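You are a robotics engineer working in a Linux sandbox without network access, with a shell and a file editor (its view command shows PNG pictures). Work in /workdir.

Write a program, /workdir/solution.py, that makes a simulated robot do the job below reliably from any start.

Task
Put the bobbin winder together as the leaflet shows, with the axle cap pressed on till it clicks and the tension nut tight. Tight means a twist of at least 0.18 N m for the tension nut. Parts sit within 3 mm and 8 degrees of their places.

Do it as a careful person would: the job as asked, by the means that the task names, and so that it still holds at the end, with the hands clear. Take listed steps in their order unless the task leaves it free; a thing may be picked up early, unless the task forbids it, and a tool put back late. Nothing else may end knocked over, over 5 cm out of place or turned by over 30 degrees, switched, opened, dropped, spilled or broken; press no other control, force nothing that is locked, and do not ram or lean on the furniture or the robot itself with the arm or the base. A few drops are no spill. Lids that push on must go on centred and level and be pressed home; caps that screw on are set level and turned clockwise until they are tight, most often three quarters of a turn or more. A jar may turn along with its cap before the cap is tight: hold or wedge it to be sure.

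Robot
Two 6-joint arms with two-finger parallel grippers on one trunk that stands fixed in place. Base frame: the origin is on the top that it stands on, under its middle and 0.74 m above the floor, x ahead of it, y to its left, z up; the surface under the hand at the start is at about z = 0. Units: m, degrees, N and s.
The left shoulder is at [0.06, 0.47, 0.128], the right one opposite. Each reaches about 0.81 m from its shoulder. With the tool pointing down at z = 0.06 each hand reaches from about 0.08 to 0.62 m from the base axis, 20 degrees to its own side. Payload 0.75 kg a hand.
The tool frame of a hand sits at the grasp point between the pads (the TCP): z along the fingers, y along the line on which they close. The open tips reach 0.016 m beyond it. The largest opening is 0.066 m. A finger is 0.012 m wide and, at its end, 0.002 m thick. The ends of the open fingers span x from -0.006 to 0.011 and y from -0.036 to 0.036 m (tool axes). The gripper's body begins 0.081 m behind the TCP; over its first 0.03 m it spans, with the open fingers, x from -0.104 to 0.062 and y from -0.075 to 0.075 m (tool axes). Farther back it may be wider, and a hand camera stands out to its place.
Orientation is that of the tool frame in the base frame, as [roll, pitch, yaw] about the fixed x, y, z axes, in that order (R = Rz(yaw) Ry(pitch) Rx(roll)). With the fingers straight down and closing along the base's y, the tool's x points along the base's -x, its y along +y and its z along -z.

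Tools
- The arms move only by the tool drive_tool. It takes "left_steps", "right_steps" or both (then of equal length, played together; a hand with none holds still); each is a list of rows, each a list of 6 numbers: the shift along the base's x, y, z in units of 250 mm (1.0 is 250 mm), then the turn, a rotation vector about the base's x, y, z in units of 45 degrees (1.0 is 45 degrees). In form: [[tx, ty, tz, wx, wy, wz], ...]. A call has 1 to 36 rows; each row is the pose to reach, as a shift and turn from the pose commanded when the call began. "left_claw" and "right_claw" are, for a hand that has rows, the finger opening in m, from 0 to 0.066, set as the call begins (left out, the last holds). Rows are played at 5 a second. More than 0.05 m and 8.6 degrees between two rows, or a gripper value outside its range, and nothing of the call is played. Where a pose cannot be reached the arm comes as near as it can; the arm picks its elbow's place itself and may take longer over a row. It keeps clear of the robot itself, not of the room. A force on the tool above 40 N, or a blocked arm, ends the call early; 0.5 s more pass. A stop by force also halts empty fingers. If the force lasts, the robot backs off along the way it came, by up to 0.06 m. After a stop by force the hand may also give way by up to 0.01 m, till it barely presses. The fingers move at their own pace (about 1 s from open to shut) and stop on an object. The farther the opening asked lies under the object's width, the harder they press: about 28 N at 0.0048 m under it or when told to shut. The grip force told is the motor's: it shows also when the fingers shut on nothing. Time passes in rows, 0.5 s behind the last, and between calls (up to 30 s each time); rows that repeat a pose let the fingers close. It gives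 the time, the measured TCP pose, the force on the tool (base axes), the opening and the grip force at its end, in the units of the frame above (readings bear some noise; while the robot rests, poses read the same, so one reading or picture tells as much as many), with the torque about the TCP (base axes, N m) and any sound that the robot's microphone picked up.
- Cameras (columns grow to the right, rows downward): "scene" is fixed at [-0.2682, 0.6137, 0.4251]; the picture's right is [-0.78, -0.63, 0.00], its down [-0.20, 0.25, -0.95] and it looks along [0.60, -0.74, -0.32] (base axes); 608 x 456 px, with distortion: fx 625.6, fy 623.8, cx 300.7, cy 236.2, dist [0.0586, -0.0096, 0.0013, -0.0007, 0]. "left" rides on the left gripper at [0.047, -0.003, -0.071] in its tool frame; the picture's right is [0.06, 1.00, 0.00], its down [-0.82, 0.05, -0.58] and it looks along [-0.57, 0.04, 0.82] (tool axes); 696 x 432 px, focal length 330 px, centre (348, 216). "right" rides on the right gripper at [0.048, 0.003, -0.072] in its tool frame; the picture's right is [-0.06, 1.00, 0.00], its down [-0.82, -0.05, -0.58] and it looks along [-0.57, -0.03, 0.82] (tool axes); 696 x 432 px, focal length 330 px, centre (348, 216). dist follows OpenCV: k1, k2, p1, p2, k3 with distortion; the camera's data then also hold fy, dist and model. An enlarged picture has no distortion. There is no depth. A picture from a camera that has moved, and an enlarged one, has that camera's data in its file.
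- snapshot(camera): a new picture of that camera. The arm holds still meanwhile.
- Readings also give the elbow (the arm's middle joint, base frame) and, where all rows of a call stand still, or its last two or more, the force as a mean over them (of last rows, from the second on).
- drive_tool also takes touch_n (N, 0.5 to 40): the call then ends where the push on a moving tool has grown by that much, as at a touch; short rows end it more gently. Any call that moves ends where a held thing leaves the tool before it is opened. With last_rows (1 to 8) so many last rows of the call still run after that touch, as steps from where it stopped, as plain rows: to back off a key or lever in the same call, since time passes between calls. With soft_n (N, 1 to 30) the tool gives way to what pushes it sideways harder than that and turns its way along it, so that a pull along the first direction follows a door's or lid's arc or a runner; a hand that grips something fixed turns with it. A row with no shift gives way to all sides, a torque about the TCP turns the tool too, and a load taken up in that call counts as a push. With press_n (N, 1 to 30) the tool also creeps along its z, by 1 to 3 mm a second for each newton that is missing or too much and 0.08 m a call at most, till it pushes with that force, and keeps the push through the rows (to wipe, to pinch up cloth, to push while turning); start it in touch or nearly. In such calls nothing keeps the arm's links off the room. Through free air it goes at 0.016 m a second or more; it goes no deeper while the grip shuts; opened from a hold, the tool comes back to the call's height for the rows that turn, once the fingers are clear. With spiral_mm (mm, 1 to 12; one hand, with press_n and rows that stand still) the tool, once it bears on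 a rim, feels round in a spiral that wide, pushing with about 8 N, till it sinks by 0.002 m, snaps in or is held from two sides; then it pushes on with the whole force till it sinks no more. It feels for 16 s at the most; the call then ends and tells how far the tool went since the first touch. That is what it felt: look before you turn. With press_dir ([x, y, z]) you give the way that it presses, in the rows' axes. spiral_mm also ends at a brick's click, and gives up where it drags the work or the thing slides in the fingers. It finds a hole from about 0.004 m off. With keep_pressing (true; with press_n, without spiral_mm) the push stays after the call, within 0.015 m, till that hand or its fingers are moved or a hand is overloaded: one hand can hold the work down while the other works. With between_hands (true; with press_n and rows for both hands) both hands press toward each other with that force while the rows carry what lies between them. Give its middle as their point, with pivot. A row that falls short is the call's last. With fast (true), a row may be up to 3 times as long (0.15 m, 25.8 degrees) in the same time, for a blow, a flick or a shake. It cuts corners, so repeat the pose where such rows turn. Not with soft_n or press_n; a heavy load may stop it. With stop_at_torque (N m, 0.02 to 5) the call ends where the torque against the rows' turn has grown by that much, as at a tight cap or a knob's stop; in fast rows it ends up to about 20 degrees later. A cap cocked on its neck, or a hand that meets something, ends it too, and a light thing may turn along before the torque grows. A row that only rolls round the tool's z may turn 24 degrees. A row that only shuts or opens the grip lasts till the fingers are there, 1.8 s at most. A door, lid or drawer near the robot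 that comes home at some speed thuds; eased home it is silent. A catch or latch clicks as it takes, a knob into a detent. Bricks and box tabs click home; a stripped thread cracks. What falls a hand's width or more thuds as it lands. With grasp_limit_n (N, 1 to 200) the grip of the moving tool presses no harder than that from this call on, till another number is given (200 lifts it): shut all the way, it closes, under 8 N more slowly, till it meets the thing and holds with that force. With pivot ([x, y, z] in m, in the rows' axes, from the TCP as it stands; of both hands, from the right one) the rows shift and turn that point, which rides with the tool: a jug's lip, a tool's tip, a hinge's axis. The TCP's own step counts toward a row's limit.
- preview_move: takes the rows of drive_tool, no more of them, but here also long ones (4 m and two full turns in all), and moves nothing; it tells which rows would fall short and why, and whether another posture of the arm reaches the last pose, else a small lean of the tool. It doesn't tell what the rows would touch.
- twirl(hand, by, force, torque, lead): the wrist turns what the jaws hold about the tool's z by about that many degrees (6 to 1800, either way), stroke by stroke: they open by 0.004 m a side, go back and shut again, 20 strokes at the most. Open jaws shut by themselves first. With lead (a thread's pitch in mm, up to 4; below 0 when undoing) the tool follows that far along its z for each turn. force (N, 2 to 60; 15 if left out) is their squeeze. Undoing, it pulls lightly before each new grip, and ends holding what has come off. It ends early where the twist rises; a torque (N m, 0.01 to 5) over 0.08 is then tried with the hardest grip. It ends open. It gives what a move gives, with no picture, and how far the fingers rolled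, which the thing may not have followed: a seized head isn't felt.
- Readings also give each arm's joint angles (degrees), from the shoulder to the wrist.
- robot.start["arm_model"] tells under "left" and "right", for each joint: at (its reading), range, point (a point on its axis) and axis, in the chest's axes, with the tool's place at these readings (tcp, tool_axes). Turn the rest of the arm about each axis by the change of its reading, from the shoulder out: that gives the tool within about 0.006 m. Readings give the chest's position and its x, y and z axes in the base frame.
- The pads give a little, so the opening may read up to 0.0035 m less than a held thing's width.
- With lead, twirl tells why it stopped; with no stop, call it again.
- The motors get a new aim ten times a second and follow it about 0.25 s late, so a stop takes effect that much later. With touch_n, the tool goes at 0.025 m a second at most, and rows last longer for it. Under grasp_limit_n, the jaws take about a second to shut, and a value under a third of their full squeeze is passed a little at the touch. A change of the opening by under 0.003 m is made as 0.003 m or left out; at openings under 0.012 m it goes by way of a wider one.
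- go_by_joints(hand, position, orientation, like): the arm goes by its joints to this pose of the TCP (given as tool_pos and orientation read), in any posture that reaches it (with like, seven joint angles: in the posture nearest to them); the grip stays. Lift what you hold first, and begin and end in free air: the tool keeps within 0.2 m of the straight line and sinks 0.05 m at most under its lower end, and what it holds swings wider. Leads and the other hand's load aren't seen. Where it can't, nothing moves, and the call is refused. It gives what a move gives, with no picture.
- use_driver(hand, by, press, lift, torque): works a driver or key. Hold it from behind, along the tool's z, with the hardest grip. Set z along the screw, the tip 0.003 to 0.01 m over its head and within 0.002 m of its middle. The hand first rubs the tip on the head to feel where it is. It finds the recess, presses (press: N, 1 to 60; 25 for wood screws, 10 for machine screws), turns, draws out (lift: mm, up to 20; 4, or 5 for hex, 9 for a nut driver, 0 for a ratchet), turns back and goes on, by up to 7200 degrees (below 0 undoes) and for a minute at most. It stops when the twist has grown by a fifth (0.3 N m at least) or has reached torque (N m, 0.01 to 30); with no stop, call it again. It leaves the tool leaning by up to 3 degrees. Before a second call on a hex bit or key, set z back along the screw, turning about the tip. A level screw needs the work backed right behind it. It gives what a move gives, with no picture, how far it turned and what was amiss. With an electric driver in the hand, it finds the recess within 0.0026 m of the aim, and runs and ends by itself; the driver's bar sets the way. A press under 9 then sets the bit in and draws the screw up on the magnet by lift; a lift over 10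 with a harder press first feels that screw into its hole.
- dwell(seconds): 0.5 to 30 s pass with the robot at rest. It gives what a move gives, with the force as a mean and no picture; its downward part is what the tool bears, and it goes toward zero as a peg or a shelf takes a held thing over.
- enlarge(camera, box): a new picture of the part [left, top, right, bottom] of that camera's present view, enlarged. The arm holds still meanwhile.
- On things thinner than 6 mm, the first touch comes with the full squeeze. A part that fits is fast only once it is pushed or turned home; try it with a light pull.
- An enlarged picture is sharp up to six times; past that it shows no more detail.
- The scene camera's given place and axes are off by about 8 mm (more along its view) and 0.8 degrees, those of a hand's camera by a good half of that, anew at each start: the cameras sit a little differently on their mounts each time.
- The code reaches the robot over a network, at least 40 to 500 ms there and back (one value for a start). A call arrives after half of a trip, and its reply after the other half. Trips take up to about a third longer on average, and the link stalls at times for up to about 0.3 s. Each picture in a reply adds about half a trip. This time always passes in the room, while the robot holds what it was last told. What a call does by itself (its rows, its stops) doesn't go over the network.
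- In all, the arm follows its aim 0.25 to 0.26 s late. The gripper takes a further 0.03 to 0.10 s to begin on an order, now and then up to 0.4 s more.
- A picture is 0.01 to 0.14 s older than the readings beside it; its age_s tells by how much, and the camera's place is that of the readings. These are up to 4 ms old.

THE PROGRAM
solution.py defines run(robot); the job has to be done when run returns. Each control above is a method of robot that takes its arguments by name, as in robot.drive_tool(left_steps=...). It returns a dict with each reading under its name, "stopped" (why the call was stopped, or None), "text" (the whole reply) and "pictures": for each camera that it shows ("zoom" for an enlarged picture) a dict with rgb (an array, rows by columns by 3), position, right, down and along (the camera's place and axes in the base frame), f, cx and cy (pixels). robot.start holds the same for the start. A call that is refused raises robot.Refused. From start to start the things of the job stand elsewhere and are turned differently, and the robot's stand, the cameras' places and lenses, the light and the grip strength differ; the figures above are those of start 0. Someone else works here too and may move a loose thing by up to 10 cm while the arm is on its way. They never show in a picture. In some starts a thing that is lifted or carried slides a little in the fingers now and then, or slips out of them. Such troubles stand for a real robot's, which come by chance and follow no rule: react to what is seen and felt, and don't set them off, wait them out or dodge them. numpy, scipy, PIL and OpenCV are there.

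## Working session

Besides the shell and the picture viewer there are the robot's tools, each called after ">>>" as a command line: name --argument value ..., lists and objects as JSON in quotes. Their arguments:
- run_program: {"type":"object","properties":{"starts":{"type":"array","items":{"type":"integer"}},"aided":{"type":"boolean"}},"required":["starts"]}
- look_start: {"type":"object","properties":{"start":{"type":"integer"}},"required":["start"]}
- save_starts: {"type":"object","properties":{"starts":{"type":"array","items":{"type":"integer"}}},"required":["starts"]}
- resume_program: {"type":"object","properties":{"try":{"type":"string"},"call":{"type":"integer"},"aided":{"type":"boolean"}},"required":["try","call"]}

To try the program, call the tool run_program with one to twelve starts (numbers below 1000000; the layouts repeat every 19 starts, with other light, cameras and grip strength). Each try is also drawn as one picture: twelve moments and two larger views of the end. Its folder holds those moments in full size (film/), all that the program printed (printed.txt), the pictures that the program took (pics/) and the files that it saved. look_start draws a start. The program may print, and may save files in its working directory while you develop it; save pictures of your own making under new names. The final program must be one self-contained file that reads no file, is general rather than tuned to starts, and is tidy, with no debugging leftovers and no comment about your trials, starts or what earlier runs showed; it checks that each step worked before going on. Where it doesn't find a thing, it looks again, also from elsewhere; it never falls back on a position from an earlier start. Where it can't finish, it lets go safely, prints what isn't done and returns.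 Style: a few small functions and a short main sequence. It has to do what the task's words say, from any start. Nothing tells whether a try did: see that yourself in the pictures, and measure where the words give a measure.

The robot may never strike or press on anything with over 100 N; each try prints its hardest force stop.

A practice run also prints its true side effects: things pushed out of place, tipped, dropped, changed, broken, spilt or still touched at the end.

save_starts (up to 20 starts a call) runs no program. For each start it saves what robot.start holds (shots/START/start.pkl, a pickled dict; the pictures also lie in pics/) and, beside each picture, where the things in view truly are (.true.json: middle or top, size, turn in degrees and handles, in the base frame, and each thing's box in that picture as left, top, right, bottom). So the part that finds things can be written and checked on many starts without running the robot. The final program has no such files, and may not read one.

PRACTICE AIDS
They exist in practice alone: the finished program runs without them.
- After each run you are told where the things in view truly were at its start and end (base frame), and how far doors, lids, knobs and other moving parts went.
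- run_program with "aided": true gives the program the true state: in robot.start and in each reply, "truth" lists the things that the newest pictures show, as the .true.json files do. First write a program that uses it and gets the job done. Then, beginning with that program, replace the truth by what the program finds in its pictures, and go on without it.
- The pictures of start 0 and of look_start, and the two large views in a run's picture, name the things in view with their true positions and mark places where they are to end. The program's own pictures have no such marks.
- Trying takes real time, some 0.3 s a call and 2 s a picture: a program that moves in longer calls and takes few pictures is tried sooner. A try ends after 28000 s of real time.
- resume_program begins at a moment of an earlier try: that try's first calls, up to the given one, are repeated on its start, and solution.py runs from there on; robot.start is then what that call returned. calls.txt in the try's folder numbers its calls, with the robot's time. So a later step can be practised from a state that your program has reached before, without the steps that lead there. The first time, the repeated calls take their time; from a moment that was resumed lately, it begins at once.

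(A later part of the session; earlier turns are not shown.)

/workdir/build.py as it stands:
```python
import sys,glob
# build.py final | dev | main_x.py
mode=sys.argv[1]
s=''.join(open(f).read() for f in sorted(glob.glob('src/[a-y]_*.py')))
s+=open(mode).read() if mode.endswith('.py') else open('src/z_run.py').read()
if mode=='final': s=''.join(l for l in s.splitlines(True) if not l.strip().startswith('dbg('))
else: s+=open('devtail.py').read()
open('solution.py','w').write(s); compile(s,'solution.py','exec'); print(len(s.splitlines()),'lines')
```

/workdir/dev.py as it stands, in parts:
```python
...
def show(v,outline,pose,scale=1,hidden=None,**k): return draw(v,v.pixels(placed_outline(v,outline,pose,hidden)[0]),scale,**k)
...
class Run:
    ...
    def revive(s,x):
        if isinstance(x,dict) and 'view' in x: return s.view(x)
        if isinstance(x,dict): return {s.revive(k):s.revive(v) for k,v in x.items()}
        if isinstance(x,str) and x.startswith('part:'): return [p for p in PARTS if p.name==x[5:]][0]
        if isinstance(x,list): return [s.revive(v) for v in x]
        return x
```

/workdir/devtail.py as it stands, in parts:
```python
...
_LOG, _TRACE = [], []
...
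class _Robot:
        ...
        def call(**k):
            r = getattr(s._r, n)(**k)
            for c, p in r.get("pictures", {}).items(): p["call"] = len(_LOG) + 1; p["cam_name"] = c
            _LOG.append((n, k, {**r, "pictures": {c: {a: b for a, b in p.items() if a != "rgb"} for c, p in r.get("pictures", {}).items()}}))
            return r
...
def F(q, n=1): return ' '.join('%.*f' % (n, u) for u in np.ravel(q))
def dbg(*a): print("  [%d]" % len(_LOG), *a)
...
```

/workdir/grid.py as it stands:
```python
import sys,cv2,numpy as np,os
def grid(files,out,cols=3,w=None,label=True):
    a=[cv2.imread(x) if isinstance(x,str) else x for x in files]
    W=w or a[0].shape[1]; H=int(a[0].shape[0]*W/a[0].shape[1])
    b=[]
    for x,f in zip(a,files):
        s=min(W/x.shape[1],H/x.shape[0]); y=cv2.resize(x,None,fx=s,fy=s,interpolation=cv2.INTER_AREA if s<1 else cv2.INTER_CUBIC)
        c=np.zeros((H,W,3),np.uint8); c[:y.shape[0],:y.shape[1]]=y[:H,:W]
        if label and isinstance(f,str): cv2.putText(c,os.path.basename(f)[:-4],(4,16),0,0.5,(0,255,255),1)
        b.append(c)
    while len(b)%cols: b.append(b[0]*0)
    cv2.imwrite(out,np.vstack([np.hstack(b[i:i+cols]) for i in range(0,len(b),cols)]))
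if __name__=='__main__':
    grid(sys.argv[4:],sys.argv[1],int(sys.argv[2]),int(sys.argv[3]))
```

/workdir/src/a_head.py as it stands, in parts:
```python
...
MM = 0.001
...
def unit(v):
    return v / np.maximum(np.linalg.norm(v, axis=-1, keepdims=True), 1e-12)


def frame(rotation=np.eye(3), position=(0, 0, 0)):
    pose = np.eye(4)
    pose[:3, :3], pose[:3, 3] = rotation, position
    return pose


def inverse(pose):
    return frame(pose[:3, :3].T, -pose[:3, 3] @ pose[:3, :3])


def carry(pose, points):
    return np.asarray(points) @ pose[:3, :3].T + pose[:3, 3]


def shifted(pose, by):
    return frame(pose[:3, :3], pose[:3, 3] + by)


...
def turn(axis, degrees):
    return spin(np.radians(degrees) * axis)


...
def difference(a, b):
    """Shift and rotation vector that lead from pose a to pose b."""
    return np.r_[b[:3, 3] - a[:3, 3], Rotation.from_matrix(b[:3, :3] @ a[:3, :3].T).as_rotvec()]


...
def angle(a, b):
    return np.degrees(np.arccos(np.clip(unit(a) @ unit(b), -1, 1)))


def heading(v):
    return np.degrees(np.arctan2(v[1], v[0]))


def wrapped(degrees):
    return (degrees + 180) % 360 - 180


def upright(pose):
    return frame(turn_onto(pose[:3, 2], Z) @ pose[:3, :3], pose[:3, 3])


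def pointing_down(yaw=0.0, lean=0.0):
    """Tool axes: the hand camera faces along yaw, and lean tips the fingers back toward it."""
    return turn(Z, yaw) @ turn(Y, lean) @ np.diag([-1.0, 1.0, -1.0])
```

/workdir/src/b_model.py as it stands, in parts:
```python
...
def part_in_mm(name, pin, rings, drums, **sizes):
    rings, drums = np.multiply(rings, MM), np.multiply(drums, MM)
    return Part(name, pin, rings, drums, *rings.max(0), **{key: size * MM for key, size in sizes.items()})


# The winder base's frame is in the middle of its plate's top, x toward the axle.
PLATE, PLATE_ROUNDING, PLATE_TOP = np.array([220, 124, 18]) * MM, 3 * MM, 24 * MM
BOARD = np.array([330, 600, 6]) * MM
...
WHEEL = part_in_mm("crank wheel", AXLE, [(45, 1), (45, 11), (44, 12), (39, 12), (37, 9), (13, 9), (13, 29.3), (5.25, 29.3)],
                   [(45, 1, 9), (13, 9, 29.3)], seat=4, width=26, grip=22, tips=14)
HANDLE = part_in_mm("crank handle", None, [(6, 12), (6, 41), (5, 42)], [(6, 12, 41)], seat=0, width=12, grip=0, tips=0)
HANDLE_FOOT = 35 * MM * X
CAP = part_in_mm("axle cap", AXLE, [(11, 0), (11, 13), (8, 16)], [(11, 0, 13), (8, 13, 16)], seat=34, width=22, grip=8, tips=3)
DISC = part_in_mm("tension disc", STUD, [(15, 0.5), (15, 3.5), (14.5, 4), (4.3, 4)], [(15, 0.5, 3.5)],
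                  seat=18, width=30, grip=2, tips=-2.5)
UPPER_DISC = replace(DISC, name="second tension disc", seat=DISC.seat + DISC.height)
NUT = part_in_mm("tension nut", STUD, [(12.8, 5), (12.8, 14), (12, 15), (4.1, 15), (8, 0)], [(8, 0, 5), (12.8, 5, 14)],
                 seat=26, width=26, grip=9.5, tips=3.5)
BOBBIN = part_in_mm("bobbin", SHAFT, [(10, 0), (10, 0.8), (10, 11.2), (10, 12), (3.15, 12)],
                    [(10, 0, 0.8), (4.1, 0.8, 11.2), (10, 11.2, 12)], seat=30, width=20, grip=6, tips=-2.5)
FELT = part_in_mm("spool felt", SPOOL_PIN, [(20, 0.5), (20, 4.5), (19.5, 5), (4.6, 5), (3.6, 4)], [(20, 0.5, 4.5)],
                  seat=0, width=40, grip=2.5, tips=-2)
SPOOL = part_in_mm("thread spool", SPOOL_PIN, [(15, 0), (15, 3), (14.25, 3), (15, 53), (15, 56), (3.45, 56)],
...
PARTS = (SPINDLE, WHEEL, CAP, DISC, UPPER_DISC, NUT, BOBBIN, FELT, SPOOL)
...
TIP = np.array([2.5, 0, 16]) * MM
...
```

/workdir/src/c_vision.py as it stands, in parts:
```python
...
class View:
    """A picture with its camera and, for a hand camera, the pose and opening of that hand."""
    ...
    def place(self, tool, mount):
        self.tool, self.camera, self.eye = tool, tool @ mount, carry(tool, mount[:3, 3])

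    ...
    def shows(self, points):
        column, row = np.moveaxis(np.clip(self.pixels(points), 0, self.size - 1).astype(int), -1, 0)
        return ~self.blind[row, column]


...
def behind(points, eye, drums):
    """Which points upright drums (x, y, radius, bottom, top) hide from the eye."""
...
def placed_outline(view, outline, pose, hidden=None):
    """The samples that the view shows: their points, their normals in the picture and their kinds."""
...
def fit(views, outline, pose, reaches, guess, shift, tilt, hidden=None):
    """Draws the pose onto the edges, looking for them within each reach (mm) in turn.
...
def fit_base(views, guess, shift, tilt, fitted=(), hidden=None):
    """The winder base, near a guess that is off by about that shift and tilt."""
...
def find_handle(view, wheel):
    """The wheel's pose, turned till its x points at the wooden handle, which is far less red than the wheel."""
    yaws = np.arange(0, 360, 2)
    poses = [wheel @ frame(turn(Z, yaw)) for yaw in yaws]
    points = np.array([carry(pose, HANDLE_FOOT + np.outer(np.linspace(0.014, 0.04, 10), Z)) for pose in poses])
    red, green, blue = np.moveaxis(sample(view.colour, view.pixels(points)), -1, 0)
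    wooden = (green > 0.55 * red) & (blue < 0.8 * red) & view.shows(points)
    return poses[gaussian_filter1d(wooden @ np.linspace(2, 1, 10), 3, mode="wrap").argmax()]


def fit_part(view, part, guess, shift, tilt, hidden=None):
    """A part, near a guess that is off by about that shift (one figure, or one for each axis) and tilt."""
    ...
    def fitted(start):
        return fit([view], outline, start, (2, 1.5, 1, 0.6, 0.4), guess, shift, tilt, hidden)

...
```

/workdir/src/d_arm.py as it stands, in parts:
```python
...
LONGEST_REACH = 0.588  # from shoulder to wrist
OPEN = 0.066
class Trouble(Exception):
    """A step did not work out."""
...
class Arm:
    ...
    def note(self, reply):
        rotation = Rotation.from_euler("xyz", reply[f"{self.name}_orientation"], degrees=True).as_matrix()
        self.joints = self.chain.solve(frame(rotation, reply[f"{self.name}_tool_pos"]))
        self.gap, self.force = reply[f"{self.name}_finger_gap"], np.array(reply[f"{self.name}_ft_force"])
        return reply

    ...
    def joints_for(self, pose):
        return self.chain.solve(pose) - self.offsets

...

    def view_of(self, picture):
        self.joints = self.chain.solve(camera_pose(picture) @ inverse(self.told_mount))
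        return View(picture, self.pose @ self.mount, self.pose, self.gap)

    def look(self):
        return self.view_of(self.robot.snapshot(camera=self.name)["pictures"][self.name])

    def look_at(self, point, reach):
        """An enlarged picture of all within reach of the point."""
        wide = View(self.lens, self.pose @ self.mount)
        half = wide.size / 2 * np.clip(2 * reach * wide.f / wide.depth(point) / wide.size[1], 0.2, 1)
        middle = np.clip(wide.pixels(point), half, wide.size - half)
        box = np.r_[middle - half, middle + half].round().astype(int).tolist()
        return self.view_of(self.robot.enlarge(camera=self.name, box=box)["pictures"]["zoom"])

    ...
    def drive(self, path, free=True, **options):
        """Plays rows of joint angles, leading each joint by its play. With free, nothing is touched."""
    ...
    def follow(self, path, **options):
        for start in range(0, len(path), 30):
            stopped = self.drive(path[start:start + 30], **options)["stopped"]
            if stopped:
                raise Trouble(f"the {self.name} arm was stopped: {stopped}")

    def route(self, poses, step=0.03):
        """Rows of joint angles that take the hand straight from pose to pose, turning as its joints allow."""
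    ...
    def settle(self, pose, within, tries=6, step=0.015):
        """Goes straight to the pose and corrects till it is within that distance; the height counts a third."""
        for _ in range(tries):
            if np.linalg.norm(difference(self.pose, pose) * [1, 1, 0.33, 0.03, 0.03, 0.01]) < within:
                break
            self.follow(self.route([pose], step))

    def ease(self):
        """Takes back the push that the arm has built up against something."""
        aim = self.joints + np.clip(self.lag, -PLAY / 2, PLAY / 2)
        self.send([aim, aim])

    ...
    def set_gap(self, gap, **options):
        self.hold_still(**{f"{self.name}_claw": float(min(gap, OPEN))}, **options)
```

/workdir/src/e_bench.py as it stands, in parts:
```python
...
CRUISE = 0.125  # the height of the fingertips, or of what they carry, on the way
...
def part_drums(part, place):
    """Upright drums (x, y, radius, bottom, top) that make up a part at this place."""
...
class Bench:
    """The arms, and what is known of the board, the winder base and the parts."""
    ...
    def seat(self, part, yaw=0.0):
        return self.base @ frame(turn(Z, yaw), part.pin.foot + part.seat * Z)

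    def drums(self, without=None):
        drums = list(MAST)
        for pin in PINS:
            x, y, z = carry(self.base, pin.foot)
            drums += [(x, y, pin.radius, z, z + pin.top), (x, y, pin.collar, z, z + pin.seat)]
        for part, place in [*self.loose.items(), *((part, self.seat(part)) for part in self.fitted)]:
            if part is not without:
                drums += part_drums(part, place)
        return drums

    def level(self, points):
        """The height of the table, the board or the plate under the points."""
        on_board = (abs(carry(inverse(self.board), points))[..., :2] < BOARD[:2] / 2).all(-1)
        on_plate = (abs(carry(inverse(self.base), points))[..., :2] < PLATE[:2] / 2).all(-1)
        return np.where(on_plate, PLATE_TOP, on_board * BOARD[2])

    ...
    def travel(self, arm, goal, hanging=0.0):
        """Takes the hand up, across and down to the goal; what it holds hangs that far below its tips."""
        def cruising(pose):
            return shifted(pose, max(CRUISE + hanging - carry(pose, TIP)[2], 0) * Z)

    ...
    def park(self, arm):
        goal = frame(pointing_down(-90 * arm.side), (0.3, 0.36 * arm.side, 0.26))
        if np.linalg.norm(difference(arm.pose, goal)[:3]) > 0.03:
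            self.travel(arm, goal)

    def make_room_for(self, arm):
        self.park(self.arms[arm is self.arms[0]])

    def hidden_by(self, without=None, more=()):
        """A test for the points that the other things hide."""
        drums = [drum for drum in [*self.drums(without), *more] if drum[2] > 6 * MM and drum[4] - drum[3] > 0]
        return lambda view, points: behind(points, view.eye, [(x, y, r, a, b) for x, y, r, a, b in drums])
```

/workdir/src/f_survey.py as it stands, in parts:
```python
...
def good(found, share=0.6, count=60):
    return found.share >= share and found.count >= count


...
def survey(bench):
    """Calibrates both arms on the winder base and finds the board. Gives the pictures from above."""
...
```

```bash
cd /workdir && python3 - <<'EOF'
s=open('src/d_arm.py').read()
s=s.replace('''    def view_of(''','''    def within_reach(self, pose):
        """The pose, drawn in toward the shoulder if it lies too far out."""
        out = carry(pose, self.chain.wrist_in_tool) - self.chain.shoulder
        beyond = np.linalg.norm(out[:2]) - np.sqrt((LONGEST_REACH - 3 * MM) ** 2 - out[2] ** 2)
        return shifted(pose, -max(beyond, 0) * unit(out * [1, 1, 0]))

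    def view_of(''')
s=s.replace('''    def ease(self):''','''    def lower(self, pose, step=3 * MM, **options):
        """Goes slowly to a pose where something may be in the way. Tells how far above it the hand stays."""
        path = self.route([pose], step)
        stopped = self.drive(path + path[-1:], free=False, **options)["stopped"]
        if stopped:
            raise Trouble(f"the {self.name} arm was stopped: {stopped}")
        return self.pose[2, 3] - pose[2, 3]

    def ease(self):''')
open('src/d_arm.py','w').write(s)
s=open('src/e_bench.py').read()
s=s.replace("return shifted(pose, max(CRUISE + hanging - carry(pose, TIP)[2], 0) * Z)","return arm.within_reach(shifted(pose, max(CRUISE + hanging - carry(pose, TIP)[2], 0) * Z))")
s=s.replace('''        drums = [drum for drum in [*self.drums(without), *more] if drum[2] > 6 * MM and drum[4] - drum[3] > 0]
        return lambda view, points: behind(points, view.eye, [(x, y, r, a, b) for x, y, r, a, b in drums])
''','''        parts = [(part, place) for part, place in [*self.places(), *more] if part is not without]
        drums = [drum for part, place in parts for drum in part_drums(part, place)]
        return lambda view, points: behind(points, view.eye, drums)
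''')
s=s.replace('''    def drums(self, without=None):''','''    def places(self):
        return [*self.loose.items(), *((part, self.seat(part)) for part in self.fitted)]

    def drums(self, without=None):''')
s=s.replace('''        for part, place in [*self.loose.items(), *((part, self.seat(part)) for part in self.fitted)]:
            if part is not without:
                drums += part_drums(part, place)
        return drums
''','''        return drums + [drum for part, place in self.places() if part is not without for drum in part_drums(part, place)]
''')
open('src/e_bench.py','w').write(s)
EOF
cat > src/h_plan.py <<'EOF'

# ---------------------------------------------------------------- choosing how to take a part

YAWS = np.arange(0, 360, 15)
LEANS = (0, 12, -12, 24, -24, 34, -34, 44)
HOVER = 0.045
WIDE, AJAR = 0.02, 0.009  # how much wider than a part the fingers are before taking it and on leaving it
Plan = namedtuple("Plan", "effort arm yaw lean")


def grasp_pose(bench, part, place, yaw, lean):
    """The hand's pose for taking a part at this place; yaw and lean count in the part's own frame."""
    axes = pointing_down(yaw, lean)
    corner = 4.8 * MM * abs(axes[2, 0])
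    bite = np.clip((part.grip - part.tips - corner) / -axes[2, 2], 0, 9 * MM)
    tool = place @ frame(axes, (part.tips + corner - bite * axes[2, 2]) * Z - axes @ (TIP - bite * Z))
    corners = carry(tool, [TIP + (x * 4.8 * MM, y * part.width / 2, 0) for x in (1, -1) for y in (1, -1)])
    return shifted(tool, max((bench.level(corners) + 0.7 * MM - corners[:, 2]).max(), 0) * Z)


def effort(bench, arm, tool, gap, drums, rise):
    """How awkward a pose is that the hand comes down to from so high above it; infinite if it can't."""
    strain = arm.strain(tool)
    if strain > 1 or abs(tool[2, 1]) > 0.25 or tool[2, 2] > -0.6 or arm.strain(shifted(tool, rise * Z)) > 1.1:
        return np.inf
    clearance = bench.clearance(tool, gap, drums)
    return strain ** 2 + 4 * max(1 - clearance / 0.012, 0) ** 2 if clearance > MM else np.inf


def taking_effort(bench, arm, part, place, yaw, lean):
    drums = bench.drums(without=part) + part_drums(part, place)[len(part.drums):]
    return effort(bench, arm, grasp_pose(bench, part, place, yaw, lean), min(part.width + WIDE, OPEN), drums, HOVER)


def fitting_effort(bench, arm, part, tool):
    """As effort, for the hand's pose when the part is home. What shares its pin is no obstacle."""
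    axis = bench.seat(part)[:2, 3]
    drums = [drum for drum in bench.drums(without=part) if np.hypot(*(drum[:2] - axis)) > MM]
    return effort(bench, arm, tool, part.width + AJAR, drums, part.pin.top - part.seat + 5 * MM)


def plans(bench, part, place, arms=None):
    """The ways to take a part at this place straight to its pin, the easiest first."""
    found = []
    for arm, lean in product(arms or bench.arms, LEANS[:1] if part is NUT else LEANS):
        leaning = (lean / 20) ** 2 + 0.3 * (lean < 0)
        if found and leaning > min(plan.effort for plan in found):
            continue
        taking = np.array([taking_effort(bench, arm, part, place, yaw, lean) for yaw in YAWS])
        if np.isfinite(taking).any():
            fitting = np.array([fitting_effort(bench, arm, part, grasp_pose(bench, part, bench.seat(part), yaw, lean)) for yaw in YAWS])
            total = taking + leaning + np.minimum(fitting, fitting.min() + (6 if part is WHEEL else 0))
            total += [0.1 * abs(arm.joints_for(grasp_pose(bench, part, place, yaw, lean))[5]) for yaw in YAWS]
            found += [Plan(cost, arm, yaw, lean) for cost, yaw in zip(total, YAWS) if np.isfinite(cost)]
    return sorted(found, key=lambda plan: plan.effort)


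def seat_turn(bench, arm, part, held):
    """How to turn the held part on its pin: the wheel as in the leaflet, the rest for the best view of the base."""
    view = View(arm.lens, arm.pose @ arm.mount, arm.pose, arm.gap)

    def cost(yaw):
        tool = bench.seat(part, yaw) @ inverse(held)
        awkward = fitting_effort(bench, arm, part, tool) + 0.1 * abs(arm.joints_for(tool)[5] - arm.joints[5])
        if part is WHEEL:
            return awkward + (6 + abs(wrapped(yaw)) / 90) * (yaw != 0)
        view.place(shifted(tool, 0.1 * Z), arm.mount)
        return awkward - len(placed_outline(view, partial(base_outline, fitted=bench.fitted), bench.base)[0]) / 150

    return min(YAWS, key=cost)

EOF
cat > src/i_work.py <<'EOF'

# ---------------------------------------------------------------- taking parts and fitting them

def measure(bench, arm, part, guess, shift, tilt):
    """The part's pose from an enlarged picture, or None if it is not near the guess."""
    view = arm.look_at(carry(guess, part.height / 2 * Z), np.hypot(part.radius, part.height / 2) + 2 * np.max(shift))
    found = fit_part(view, part, guess, shift, tilt, bench.hidden_by(without=part))
    dbg("measure", part.name, "moved", F(difference(guess, found.pose)[:3] * 1e3), "tilt", F(angle(found.pose[:3, 2], Z)), "share", F(found.share, 2), found.count)
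    if not good(found, 0.4, 30):
        return None
    return find_handle(view, found.pose) if part is WHEEL else found.pose


def measure_base(bench, arm, pin, held=()):
    """Brings the base's pose up to date from a wide picture and a close one of the pin."""
    hidden = bench.hidden_by(more=held)
    views = [arm.look(), arm.look_at(carry(bench.base, pin.foot + pin.top / 2 * Z), 0.06)]
    for shift, tilt in ((3 * MM, 0.4), (0.02, 1.0)):
        found = fit_base(views, bench.base, shift, (tilt, tilt, 10 * tilt), bench.fitted, hidden)
        dbg("base moved", F(difference(bench.base, found.pose)[:3] * 1e3), F(np.degrees(difference(bench.base, found.pose)[3:]), 2), "share", F(found.share, 2), found.count, "sd", F(np.sqrt(np.diag(found.spread))[:3] * 1e3, 2))
        if good(found):
            bench.base = found.pose
            return True
    return False


def holds(arm, part):
    return -4 * MM < arm.gap - part.width < 2.5 * MM


def in_hand(bench, arm, part, held):
    """The pose of the held part in the tool frame, measured anew."""
    pose = measure(bench, arm, part, arm.pose @ held, 2.5 * MM, 4.0) if holds(arm, part) else None
    if pose is None:
        raise Trouble(f"the {part.name} is not in the fingers")
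    dbg("in hand", F((inverse(arm.pose) @ pose)[:3, 3] * 1e3), "axis", F(np.degrees((inverse(arm.pose) @ pose)[:2, 2])), "gap", F(arm.gap * 1e3))
    return inverse(arm.pose) @ pose


def take(bench, part, plan):
    """Picks the part up. Gives its pose in the tool frame."""
    arm = plan.arm

    def grasp():
        return grasp_pose(bench, part, bench.loose[part], plan.yaw, plan.lean)

    def look_again(shift):
        pose = measure(bench, arm, part, bench.loose[part], shift, 3.0)
        if pose is None:
            raise Trouble(f"the {part.name} is not where it was")
        bench.loose[part] = upright(pose) if angle(pose[:3, 2], Z) < 8 else pose

    bench.make_room_for(arm)
    arm.set_gap(part.width + WIDE)
    bench.travel(arm, arm.within_reach(shifted(grasp(), HOVER * Z)))
    look_again(np.array([6, 6, 4]) * MM)
    arm.follow(arm.route([shifted(grasp(), 0.025 * Z), shifted(grasp(), 5 * MM * Z)], 0.012))
    look_again(2 * MM)
    arm.settle(grasp(), 0.9 * MM)
    dbg("at grasp", F(difference(grasp(), arm.pose)[:3] * 1e3))
    held = inverse(arm.pose) @ bench.loose[part]
    arm.set_gap(0)
    dbg("gap", F(arm.gap * 1e3))
    if not holds(arm, part):
        raise Trouble(f"the fingers missed the {part.name}")
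    arm.follow(arm.route([shifted(arm.pose, 0.03 * Z)], 0.006))
    del bench.loose[part]
    held[1, 3] = 0
    return in_hand(bench, arm, part, held)


def hanging(part, held):
    """How far the held part reaches below the fingertips."""
    return max(held[2, 3] - TIP[2], 0)


def slip_on(bench, arm, part, held):
    """Brings the held part over its pin and onto the tip of it. Gives the hand's pose for each height of the part."""
    yaw, top = seat_turn(bench, arm, part, held), part.pin.top

    def at(height):
        return bench.seat(part, yaw) @ frame(position=(height - part.seat) * Z) @ inverse(held)

    bench.travel(arm, arm.within_reach(at(top + 0.07)), hanging(part, held))
    held = in_hand(bench, arm, part, held)
    measure_base(bench, arm, part.pin, [(part, arm.pose @ held)])
    arm.follow(arm.route([at(top + 0.025), at(top + 6 * MM)], 0.012))
    for attempt in range(6):
        arm.settle(at(top + 2.5 * MM), 0.6 * MM)
        dbg("over pin", F(difference(at(top + 2.5 * MM), arm.pose)[:3] * 1e3))
        short = arm.lower(at(top - 6 * MM))
        dbg("lowered", F(difference(at(top - 6 * MM), arm.pose)[:3] * 1e3), "force", F(arm.force))
        if short < 3 * MM or part in (NUT, CAP):
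            return at
        arm.follow(arm.route([at(top + 4 * MM)], 4 * MM))
        held = in_hand(bench, arm, part, held)
    raise Trouble(f"the {part.name} does not go onto its pin")


def let_go(arm, part):
    arm.ease()
    arm.set_gap(part.width + AJAR)
    arm.follow(arm.route([arm.within_reach(shifted(arm.pose, 0.05 * Z))], 0.01))


def fit_on(bench, part):
    plan = plans(bench, part, bench.loose[part])[0]
    dbg("PLAN", part.name, plan.arm.name, plan.yaw, plan.lean, F(plan.effort))
    arm = plan.arm
    at = slip_on(bench, arm, part, take(bench, part, plan))
    if part is NUT:
        for k in range(3):
            r = arm.note(arm.robot.twirl(hand=arm.name, by=720, force=20, torque=0.25, lead=1.0))
            dbg(r["text"], F(difference(at(0), arm.pose)[2] * 1e3))
            arm.look()
        arm.lag = np.zeros(6)
    elif part is CAP:
        for h in (-4, -10, -20):
            r = arm.drive(arm.route([at(part.seat + h * MM)], 3 * MM), free=False)
            dbg(r["text"] if h == -10 else "", r.get("sound"), F(difference(at(0), arm.pose)[2] * 1e3), F(arm.force))
    else:
        short = arm.lower(at(part.seat + max(0.5 * MM - part.tips, 0)), 5 * MM)
        dbg("seated short", F(short * 1e3), F(arm.force))
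    let_go(arm, part)
    arm.set_gap(OPEN)
    measure(bench, arm, part, bench.seat(part), 2 * MM, 3.0)
    bench.fitted.append(part)

EOF
cat > main_aided.py <<'EOF'
def truth_places(bench, robot):
    T = {}
    for r in [robot.start] + [c[2] for c in _LOG]:
        for t in r.get('truth', []):
            T[t['name'] + ('2' if t['name'] == 'tension disc' and t['centre'][1] - T['bobbin winder board']['centre'][1] > 0.21 else '') if 'bobbin winder board' in T else t['name']] = t
    shift = bench.base[:3, 3] - T['winder base']['centre']
    for part, name in zip(PARTS, ('tyred spindle', 'crank wheel', 'axle cap', 'tension disc', 'tension disc2', 'tension nut', 'brass bobbin', 'spool felt', 'thread spool')):
        t = T[name]
        bench.loose[part] = frame(turn(Z, t['yaw']), (*(np.array(t['centre']) + shift)[:2], t['foot_top_z'][0]))


def run(robot):
    bench = Bench(robot)
    survey(bench)
    truth_places(bench, robot)
    for part in PARTS:
        fit_on(bench, part)
        dbg([(t['name'], t['centre'], t['foot_top_z'], t['tilt'], t['yaw']) for t in _LOG[-1][2].get('truth', []) if t['name'].split()[-1] in (part.name.split()[-1], 'base')])
    for arm in bench.arms: bench.park(arm)
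EOF
python3 build.py main_aided.py
```

```text
1152 lines
```

>>> run_program --starts '[3]' --aided true

```text
start 3: the program ran to its end; ended at 205 s after 147 calls; force stops 0; side effects: none; picture: runs/016_start3/film.png
truly, at the start (base frame, m): winder base middle [0.292, -0.022, 0.042], turned -90.0 degrees; crank wheel middle [0.372, -0.238, 0.027], turned -110.0 degrees; tyred spindle middle [0.183, -0.088, 0.027], turned -105.0 degrees; brass bobbin middle [0.222, -0.192, 0.02], turned -90.0 degrees; tension disc middle [0.292, 0.228, 0.016], turned -90.0 degrees; tension disc middle [0.292, 0.158, 0.016], turned -90.0 degrees; spool felt middle [0.367, 0.228, 0.017], turned -90.0 degrees; thread spool middle [0.426, 0.203, 0.034], turned 70.0 degrees; axle cap middle [0.197, -0.011, 0.014], turned -30.0 degrees; tension nut middle [0.153, 0.124, 0.014], turned -60.0 degrees; bobbin winder board middle [0.292, -0.022, 0.009], turned -90.0 degrees; bobbin winder leaflet middle [0.577, -0.017, 0.133], turned -92.0 degrees
truly, at the end (base frame, m): winder base middle [0.292, -0.022, 0.042], turned -90.0 degrees; crank wheel middle [0.292, -0.074, 0.051], turned 5.0 degrees; tyred spindle middle [0.292, -0.016, 0.051], turned -165.0 degrees; brass bobbin middle [0.222, -0.192, 0.02], turned -90.0 degrees; tension disc middle [0.292, 0.229, 0.016], turned 20.0 degrees; tension disc middle [0.26, 0.041, 0.046], turned -156.0 degrees; spool felt middle [0.367, 0.228, 0.017], turned -90.0 degrees; thread spool middle [0.426, 0.203, 0.034], turned 70.0 degrees; axle cap middle [0.292, -0.074, 0.069], turned 11.0 degrees; tension nut middle [0.153, 0.124, 0.014], turned -60.0 degrees; bobbin winder board middle [0.292, -0.022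, 0.009], turned -90.0 degrees; blue toddler t-shirt middle [0.339, -0.506, 0.032], its own corners (two of the hem, then the upper outer ends) [[0.418, -0.502, 0.001], [0.346, -0.51, 0.001], [0.29, -0.408, 0.001], [0.394, -0.583, 0.001]], the middle of its top edge [0.255, -0.483, 0.005], 20% lying open; bobbin winder leaflet middle [0.577, -0.017, 0.133], turned -92.0 degrees
4 -0.7 0.9 tilt 0.6 share 0.94 130
  [107] [('winder base', [0.292, -0.022, 0.042], [0.006, 0.078], 0, -90.0), ('axle cap', [0.292, -0.074, 0.069], [0.061, 0.077], 0, 11.0)]
  [107] PLAN tension disc left 30 0 0.0
  [111] measure tension disc moved 0.3 -0.5 -1.7 tilt 0.5 share 0.82 164
  [113] measure tension disc moved -0.4 0.3 0.1 tilt 0.6 share 0.88 176
  [114] at grasp -0.7 0.4 0.6
  [115] gap 28.3
  [117] measure tension disc moved 0.1 0.3 1.2 tilt 0.5 share 0.77 117
  [117] in hand 1.7 0.1 13.3 axis -0.3 -0.6 gap 28.3
  [119] measure tension disc moved -0.3 0.3 0.4 tilt 1.3 share 0.79 119
  [119] in hand 1.7 0.1 13.2 axis -0.6 -0.7 gap 28.3
  [121] base moved -0.1 -0.6 0.4 0.35 -0.07 0.02 share 0.88 188 sd 0.06 0.11 0.16
  [128] over pin 0.6 -0.0 0.1
  [129] lowered 0.3 0.4 1.4 force 0.0 -1.9 3.1
  [130] seated short 4.3 0.5 -2.2 3.2
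  [135] measure tension disc moved -0.1 0.1 -0.8 tilt 0.2 share 0.90 180
  [135] [('winder base', [0.292, -0.022, 0.042], [0.006, 0.078], 0, -90.0), ('tension disc', [0.292, 0.228, 0.016], [0.014, 0.018], 0, -90.0), ('tension disc', [0.26, 0.041, 0.046], [0.044, 0.048], 0, -156.0)]
  [135] PLAN second tension disc left 45 0 0.0
  [138] measure second tension disc moved 0.5 -0.2 -1.4 tilt 0.4 share 0.84 168
  [140] measure second tension disc moved -0.2 0.1 0.1 tilt 0.5 share 0.89 177
  [143] at grasp 0.7 -0.2 1.0
  [144] gap 28.5
  [146] measure second tension disc moved -1.2 0.7 -1.9 tilt 0.7 share 0.81 129
  [146] in hand 4.0 -0.0 16.3 axis -0.9 0.1 gap 28.5
Traceback (most recent call last):
  File "solution.py", line 1150, in run
    try: _run(_Robot(robot))
         ~~~~^^^^^^^^^^^^^^^
  File "solution.py", line 1107, in run
    fit_on(bench, part)
    ~~~~~~^^^^^^^^^^^^^
  File "solution.py", line 1072, in fit_on
    at = slip_on(bench, arm, part, take(bench, part, plan))
  File "solution.py", line 1046, in slip_on
    bench.travel(arm, arm.within_reach(at(top + 0.07)), hanging(part, held))
    ~~~~~~~~~~~~^^^^^^^^^^^^^^^^^^^^^^^^^^^^^^^^^^^^^^^^^^^^^^^^^^^^^^^^^^^^
  File "solution.py", line 786, in travel
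    arm.follow(paths[0] if self.board is None else min(paths, key=trouble_on))
    ~~~~~~~~~~^^^^^^^^^^^^^^^^^^^^^^^^^^^^^^^^^^^^^^^^^^^^^^^^^^^^^^^^^^^^^^^^
  File "solution.py", line 660, in follow
    raise Trouble(f"the {self.name} arm was stopped: {stopped}")
<run_path>.Trouble: the left arm was stopped: stopped in row 5 (left hand): the held thing left the tool; the commanded pose is now the measured one
```

```bash
cd /workdir && cut -c1-200 runs/016_start3/printed.txt | head -95
```

```text
  [31] calib 13 -0.2 0.2 0.2 0.5 -2.0 -2.1 | 1.7 0.1 -0.0 -4.0 -2.4 4.4 | tilt -0.1 0.1 0.0 -0.1 0.1 0.1 rms 0.90 2.4 base 297.8 -23.3 24.0 -90.0
  [31] board 298.3 -23.4 -0.5 0.1
  [31] PLAN tyred spindle right 165 0 0.0
  [34] measure tyred spindle moved 0.7 -1.8 -1.4 tilt 0.1 share 0.88 231
  [36] measure tyred spindle moved 0.3 -0.4 0.5 tilt 0.3 share 0.88 227
  [39] at grasp -0.5 -0.2 -0.8
  [40] gap 14.7
  [42] measure tyred spindle moved -0.1 -0.4 -0.3 tilt 0.4 share 0.78 141
  [42] in hand 2.1 -0.0 30.3 axis 0.3 -0.3 gap 14.7
  [44] measure tyred spindle moved -0.2 -0.3 -0.3 tilt 1.1 share 0.85 153
  [44] in hand 2.0 -0.1 30.5 axis 0.1 -0.2 gap 14.7
  [46] base moved 0.5 -0.1 0.0 0.22 -0.07 -0.05 share 0.92 451 sd 0.05 0.03 0.08
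  [48] over pin 0.5 -0.0 0.5
  [49] lowered 0.7 -0.4 -0.7 force -1.7 -2.5 2.7
  [50] seated short 0.7 4.7 7.0 8.9
  [55] measure tyred spindle moved -0.1 -0.4 1.2 tilt 0.3 share 0.92 240
  [55] [('winder base', [0.292, -0.022, 0.042], [0.006, 0.078], 0, -90.0), ('tyred spindle', [0.292, -0.016, 0.051], [0.03, 0.071], 0, -165.0)]
  [55] PLAN crank wheel right 150 0 0.0
  [58] measure crank wheel moved 1.2 0.3 -0.2 tilt 0.3 share 0.87 467
  [60] measure crank wheel moved 0.4 -1.2 -0.0 tilt 0.5 share 0.88 410
  [64] at grasp -0.6 0.6 0.5
  [65] gap 24.5
  [67] measure crank wheel moved -0.8 -0.6 1.1 tilt 1.1 share 0.84 313
  [67] in hand 2.8 0.0 29.4 axis -0.1 -0.5 gap 24.5
  [69] measure crank wheel moved -0.1 -0.4 -0.2 tilt 0.7 share 0.84 316
  [69] in hand 2.8 0.0 29.5 axis -0.2 -0.5 gap 24.5
  [71] base moved -0.5 0.3 -0.2 0.02 0.41 -0.04 share 0.94 121 sd 0.13 0.13 0.20
  [76] over pin 0.0 -0.1 1.0
  [77] lowered -0.5 -0.1 1.0 force 1.6 2.3 1.5
  [78] seated short 1.6 -1.0 -1.3 3.2
  [83] measure crank wheel moved -0.6 -0.6 1.3 tilt 0.3 share 0.82 424
  [83] [('winder base', [0.292, -0.022, 0.042], [0.006, 0.078], 0, -90.0), ('crank wheel', [0.292, -0.074, 0.051], [0.03, 0.072], 0, 5.0)]
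  [83] PLAN axle cap right 30 0 0.2
  [86] measure axle cap moved 1.1 -2.0 -2.0 tilt 0.7 share 0.93 128
  [88] measure axle cap moved 0.3 -0.7 0.2 tilt 0.7 share 0.81 112
  [89] at grasp 0.2 -0.3 -0.3
  [90] gap 20.8
  [92] measure axle cap moved 0.9 -0.1 -0.1 tilt 0.6 share 0.98 93
  [92] in hand 1.6 -0.1 18.5 axis 1.0 -0.3 gap 20.8
  [94] measure axle cap moved -0.1 0.0 -0.1 tilt 2.0 share 0.96 91
  [94] in hand 1.6 -0.1 18.6 axis 1.0 -0.4 gap 20.8
  [96] base moved -0.1 0.5 0.5 -0.53 0.01 0.12 share 0.80 219 sd 0.05 0.08 0.15
  [98] over pin 0.0 -0.5 -0.5
  [99] lowered 0.7 -1.5 1.1 force 2.2 2.9 4.8
  [100]  None 35.6 2.5 2.8 11.3
  [101] clock: 148.6
left_tool_pos: [0.2974, 0.3553, 0.2599]
left_orientation: [-178.2, 0.5, 90.2]
left_ft_force: [0.5, -0.8, -0.4]
left_wrist_torque: [0.01, -0.04, 0.06]
left_finger_gap: 0.066
left_grasp_force: 0.1
left_joint angles: [24.8, -16.9, 0.0, 101.7, 1.2, 96.6, -64.9]
left_elbow: [0.033, 0.4829, 0.4319]
right_tool_pos: [0.2959, -0.0808, 0.0788]
right_orientation: [176.8, -3.7, -133.5]
right_ft_force: [-0.3, -1.0, 17.6]
right_wrist_torque: [-0.25, 0.14, 0.06]
right_finger_gap: 0.0208
right_grasp_force: 28.1
right_joint angles: [57.1, 25.1, 0.0, 83.6, 4.0, 74.4, 9.5]
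right_elbow: [0.158, -0.318, 0.3738]
right joints allow a turn about the tool's z of: [160.0, -180.0]
chest position: [-0.0, -0.0, 0.1279]
chest axes: [[1.0, 0.0, 0.0002], [0.0, 1.0, 0.0], [-0.0002, 0.0, 1.0]]
heard: snap None 34.5 -0.3 -1.0 17.6
  [102]  None 32.7 -0.6 -3.8 21.5
  [107] measure axle cap moved 0.4 -0.7 0.9 tilt 0.6 share 0.94 130
  [107] [('winder base', [0.292, -0.022, 0.042], [0.006, 0.078], 0, -90.0), ('axle cap', [0.292, -0.074, 0.069], [0.061, 0.077], 0, 11.0)]
  [107] PLAN tension disc left 30 0 0.0
  [111] measure tension disc moved 0.3 -0.5 -1.7 tilt 0.5 share 0.82 164
  [113] measure tension disc moved -0.4 0.3 0.1 tilt 0.6 share 0.88 176
  [114] at grasp -0.7 0.4 0.6
  [115] gap 28.3
  [117] measure tension disc moved 0.1 0.3 1.2 tilt 0.5 share 0.77 117
  [117] in hand 1.7 0.1 13.3 axis -0.3 -0.6 gap 28.3
  [119] measure tension disc moved -0.3 0.3 0.4 tilt 1.3 share 0.79 119
  [119] in hand 1.7 0.1 13.2 axis -0.6 -0.7 gap 28.3
  [121] base moved -0.1 -0.6 0.4 0.35 -0.07 0.02 share 0.88 188 sd 0.06 0.11 0.16
  [128] over pin 0.6 -0.0 0.1
  [129] lowered 0.3 0.4 1.4 force 0.0 -1.9 3.1
  [130] seated short 4.3 0.5 -2.2 3.2
  [135] measure tension disc moved -0.1 0.1 -0.8 tilt 0.2 share 0.90 180
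  [135] [('winder base', [0.292, -0.022, 0.042], [0.006, 0.078], 0, -90.0), ('tension disc', [0.292, 0.228, 0.016], [0.014, 0.018], 0, -90.0), ('tension disc', [0.26, 0.041, 0.046], [0.044, 0.048], 0,
  [135] PLAN second tension disc left 45 0 0.0
  [138] measure second tension disc moved 0.5 -0.2 -1.4 tilt 0.4 share 0.84 168
  [140] measure second tension disc moved -0.2 0.1 0.1 tilt 0.5 share 0.89 177
  [143] at grasp 0.7 -0.2 1.0
  [144] gap 28.5
  [146] measure second tension disc moved -1.2 0.7 -1.9 tilt 0.7 share 0.81 129
  [146] in hand 4.0 -0.0 16.3 axis -0.9 0.1 gap 28.5
Traceback (most recent call last):
  File "solution.py", line 1150, in run
    try: _run(_Robot(robot))
         ~~~~^^^^^^^^^^^^^^^
```

View /workdir/runs/016_start3/film.png

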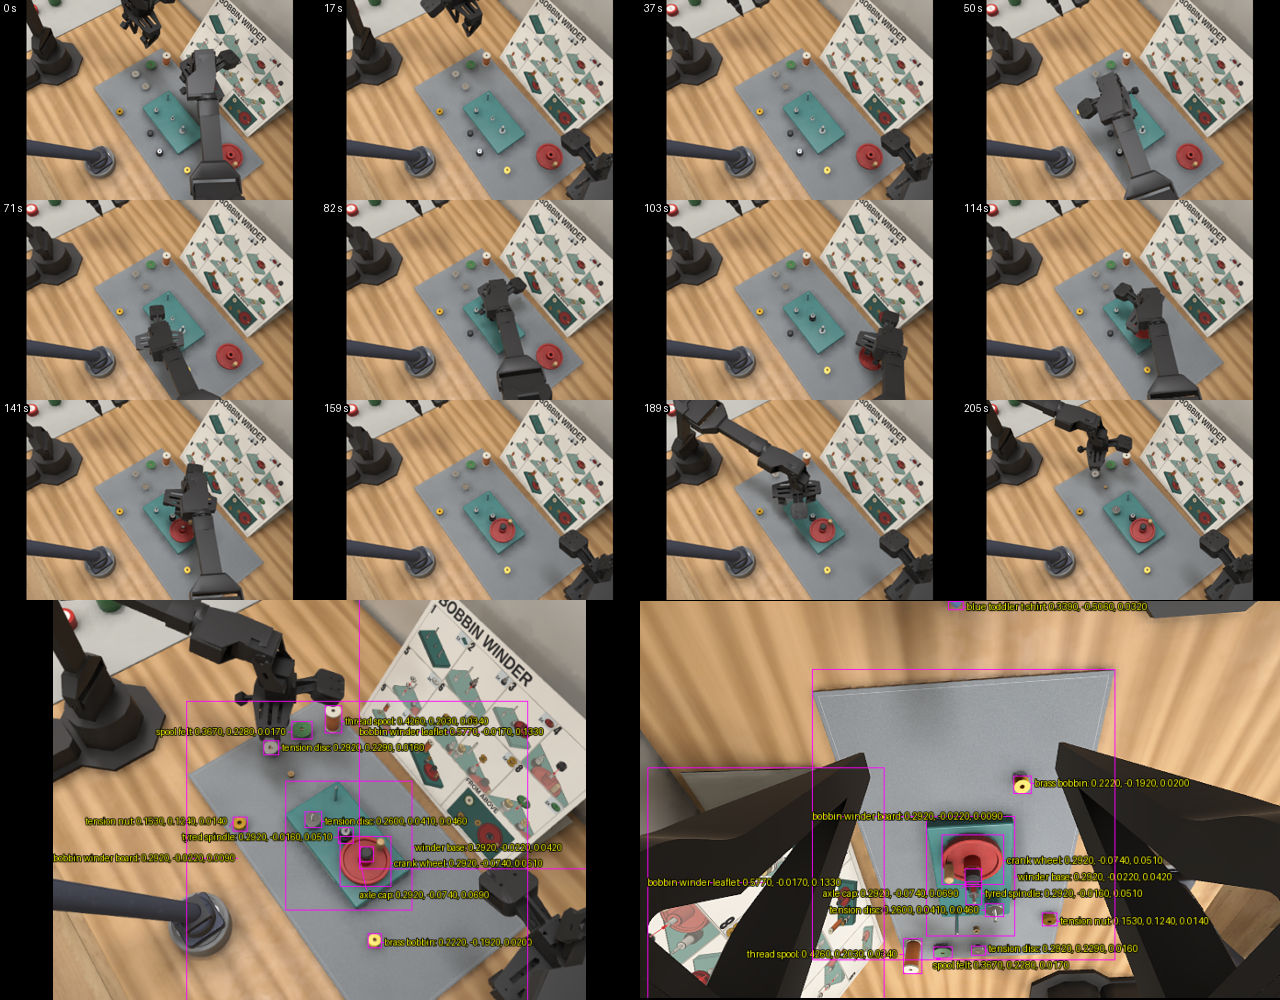

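```bash
cd /workdir
cat > showfits.py <<'EOF'
import sys
from dev import *
# showfits.py run cols width call...
r=Run(sys.argv[1]); ims=[]; want=[int(a) for a in sys.argv[4:]]
for name,n,a,k,res,t in r.trace:
    if n in want and name in('fit_part','fit_base'):
        a=r.revive(a)
        for v in ([a[0]] if name=='fit_part' else a[0]):
            o=partial(part_outline,a[1]) if name=='fit_part' else partial(base_outline,fitted=a[4] if len(a)>4 else ())
            im=show(v,o,res[0]); cv2.putText(im,'%d %.2f %d'%(n,res[1],res[2]),(5,22),0,.7,(0,255,255),2); ims.append(im)
grid(ims,'v/a.png',int(sys.argv[2]),int(sys.argv[3]))
EOF
python3 showfits.py 016_start3 4 480 42 58 60 67 69 71 83 92 117 135 146
```

```text
(no output)
```

View /workdir/v/a.png

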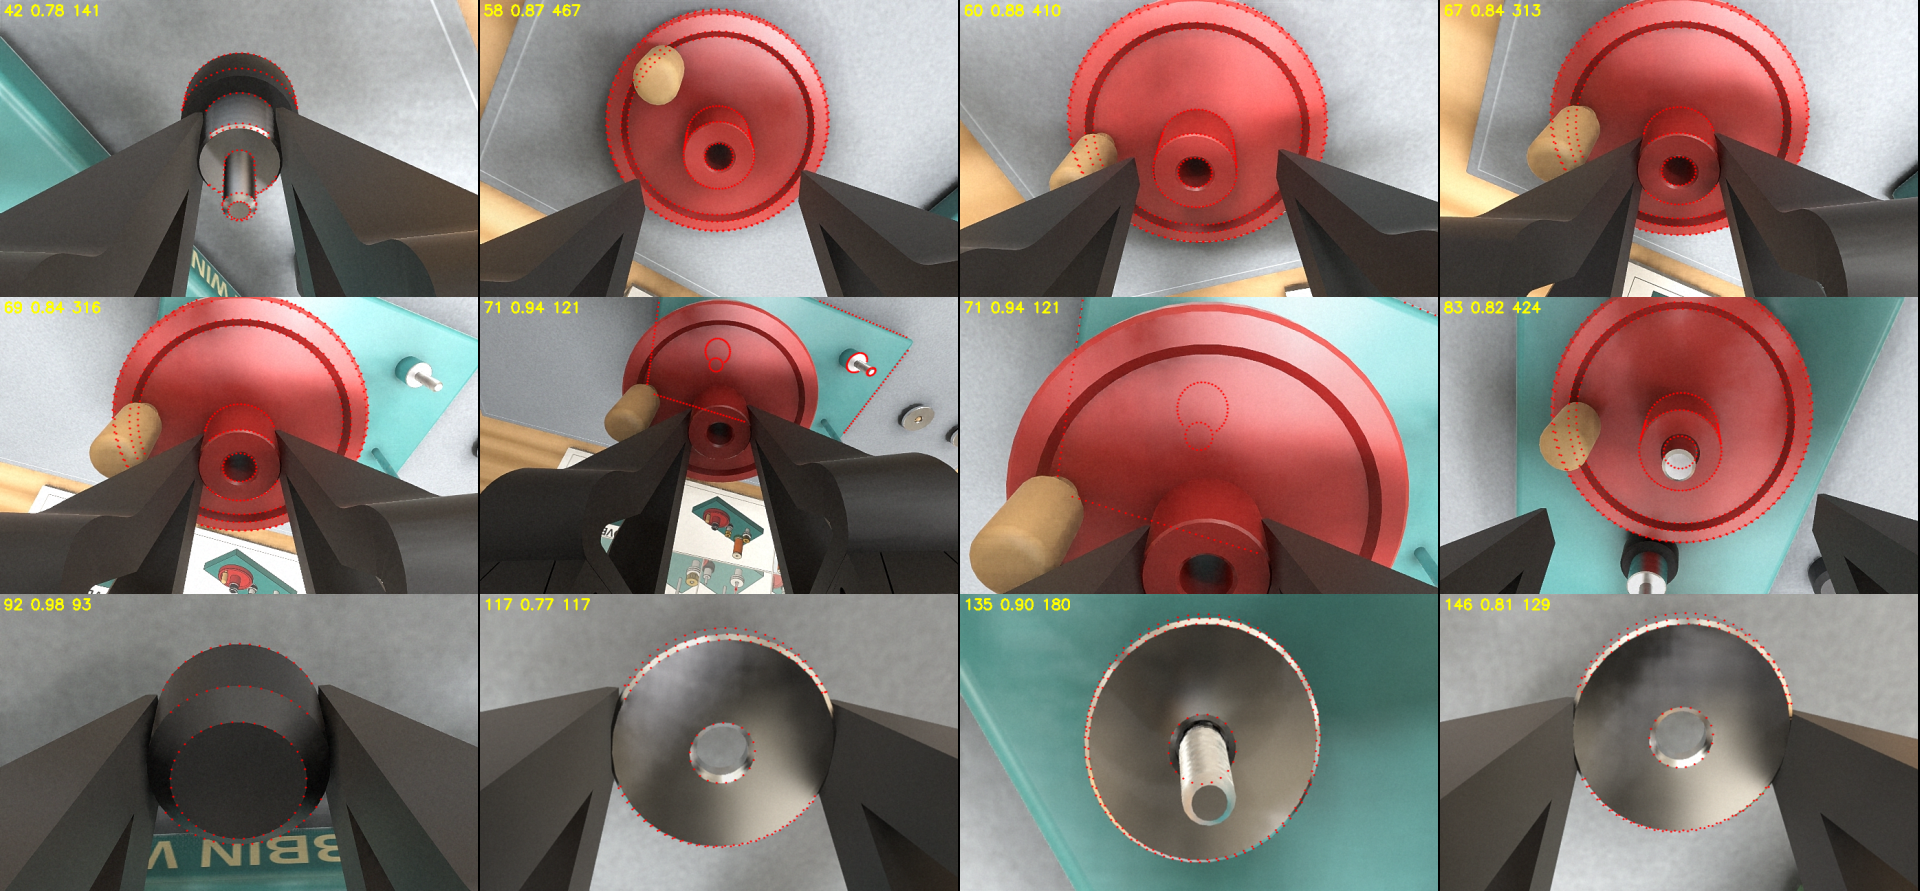

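```bash
cd /workdir && python3 - <<'EOF'
s=open('src/c_vision.py').read()
s=s.replace("which is far less red than the wheel.","which is yellower than the wheel.")
s=s.replace("wooden = (green > 0.55 * red) & (blue < 0.8 * red) & view.shows(points)","wooden = np.clip((green - blue) / (red + 20), 0, 0.2) * view.shows(points)")
open('src/c_vision.py','w').write(s)
s=open('src/b_model.py').read()
s=s.replace("np.array([220, 124, 18]) * MM, 3 * MM, 24 * MM","np.array([220, 124, 20]) * MM, 3 * MM, 26 * MM").replace("seat=34,","seat=35,")
s=s.replace("grip=2, tips=-2.5","grip=2, tips=-6").replace("grip=6, tips=-2.5","grip=6, tips=-5").replace("grip=2.5, tips=-2)","grip=2.5, tips=-5.5)").replace("grip=9.5, tips=3.5","grip=9.5, tips=2").replace("grip=8, tips=3","grip=8, tips=2")
open('src/b_model.py','w').write(s)
s=open('src/i_work.py').read()
s=s.replace("return find_handle(view, found.pose) if part is WHEEL else found.pose","return find_handle(view, found.pose) if part is WHEEL and part in bench.loose else found.pose")
open('src/i_work.py','w').write(s)
s=open('main_aided.py').read()
s=s.replace("for part in PARTS:\n        fit_on","for part in PARTS[3:6] + PARTS[7:] + PARTS[:1] + PARTS[6:7]:\n        fit_on")
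open('main_aided.py','w').write(s)
EOF
cat > t4.py <<'EOF'
from dev import *
r=Run('016_start3'); 
for name,n,a,k,res,t in r.trace:
    if name=='fit_part' and 'wheel' in a[1]:
        a=r.revive(a); P=find_handle(a[0],res[0]); 
        f=fit([a[0]],partial(part_outline,HANDLE),P@frame(position=HANDLE_FOOT),(3,2,1,.6),P@frame(position=HANDLE_FOOT),(.003,.003,.0001),.1)
        print(n,F(heading(P[:3,0])),F((inverse(P)@f.pose)[:3,3]*1e3),f.share,t)
        if n in(58,83):
            best=[]
            for rr in (6,6.5,7,7.5,8):
              for ch in (1,2,3):
                H=part_in_mm('h',None,[(rr,12),(rr,42-ch),(rr-ch,42)],[(rr,12,42-ch)],seat=0,width=0,grip=0,tips=0)
                f=fit([a[0]],partial(part_outline,H),P@frame(position=HANDLE_FOOT),(3,2,1,.6),P@frame(position=HANDLE_FOOT),(.003,.003,.0001),.1)
                best.append((round(f.share,2),rr,ch,F((inverse(P)@f.pose)[:3,3]*1e3)))
            print(sorted(best)[-3:])
EOF
python3 t4.py; python3 build.py main_aided.py
```

```text
58 -108.0   35.0   -0.2   -0.0 0.4056603773584906 0.1534481310000002
[(0.56, 7.5, 3, '  33.5    0.2   -0.0'), (0.67, 7, 3, '  34.0   -1.0    0.0'), (0.74, 7, 2, '  34.0   -1.1   -0.0')]
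60 -116.0   34.6    1.1    0.0 0.2153846153846154 0.15137166200000074
67  -76.2   35.0   -0.0    0.0 0.45652173913043476 0.14566325399999958
69  -88.8   35.1    0.3   -0.0 0.5164835164835165 0.16245755799999984
83    5.9   35.3   -0.9   -0.0 0.38317757009345793 0.18485095900000026
[(0.46, 6.5, 3, '  34.9   -0.5   -0.0'), (0.52, 7, 1, '  33.8   -1.1   -0.0'), (0.7, 7, 3, '  34.2   -0.5    0.0')]
1152 lines
```

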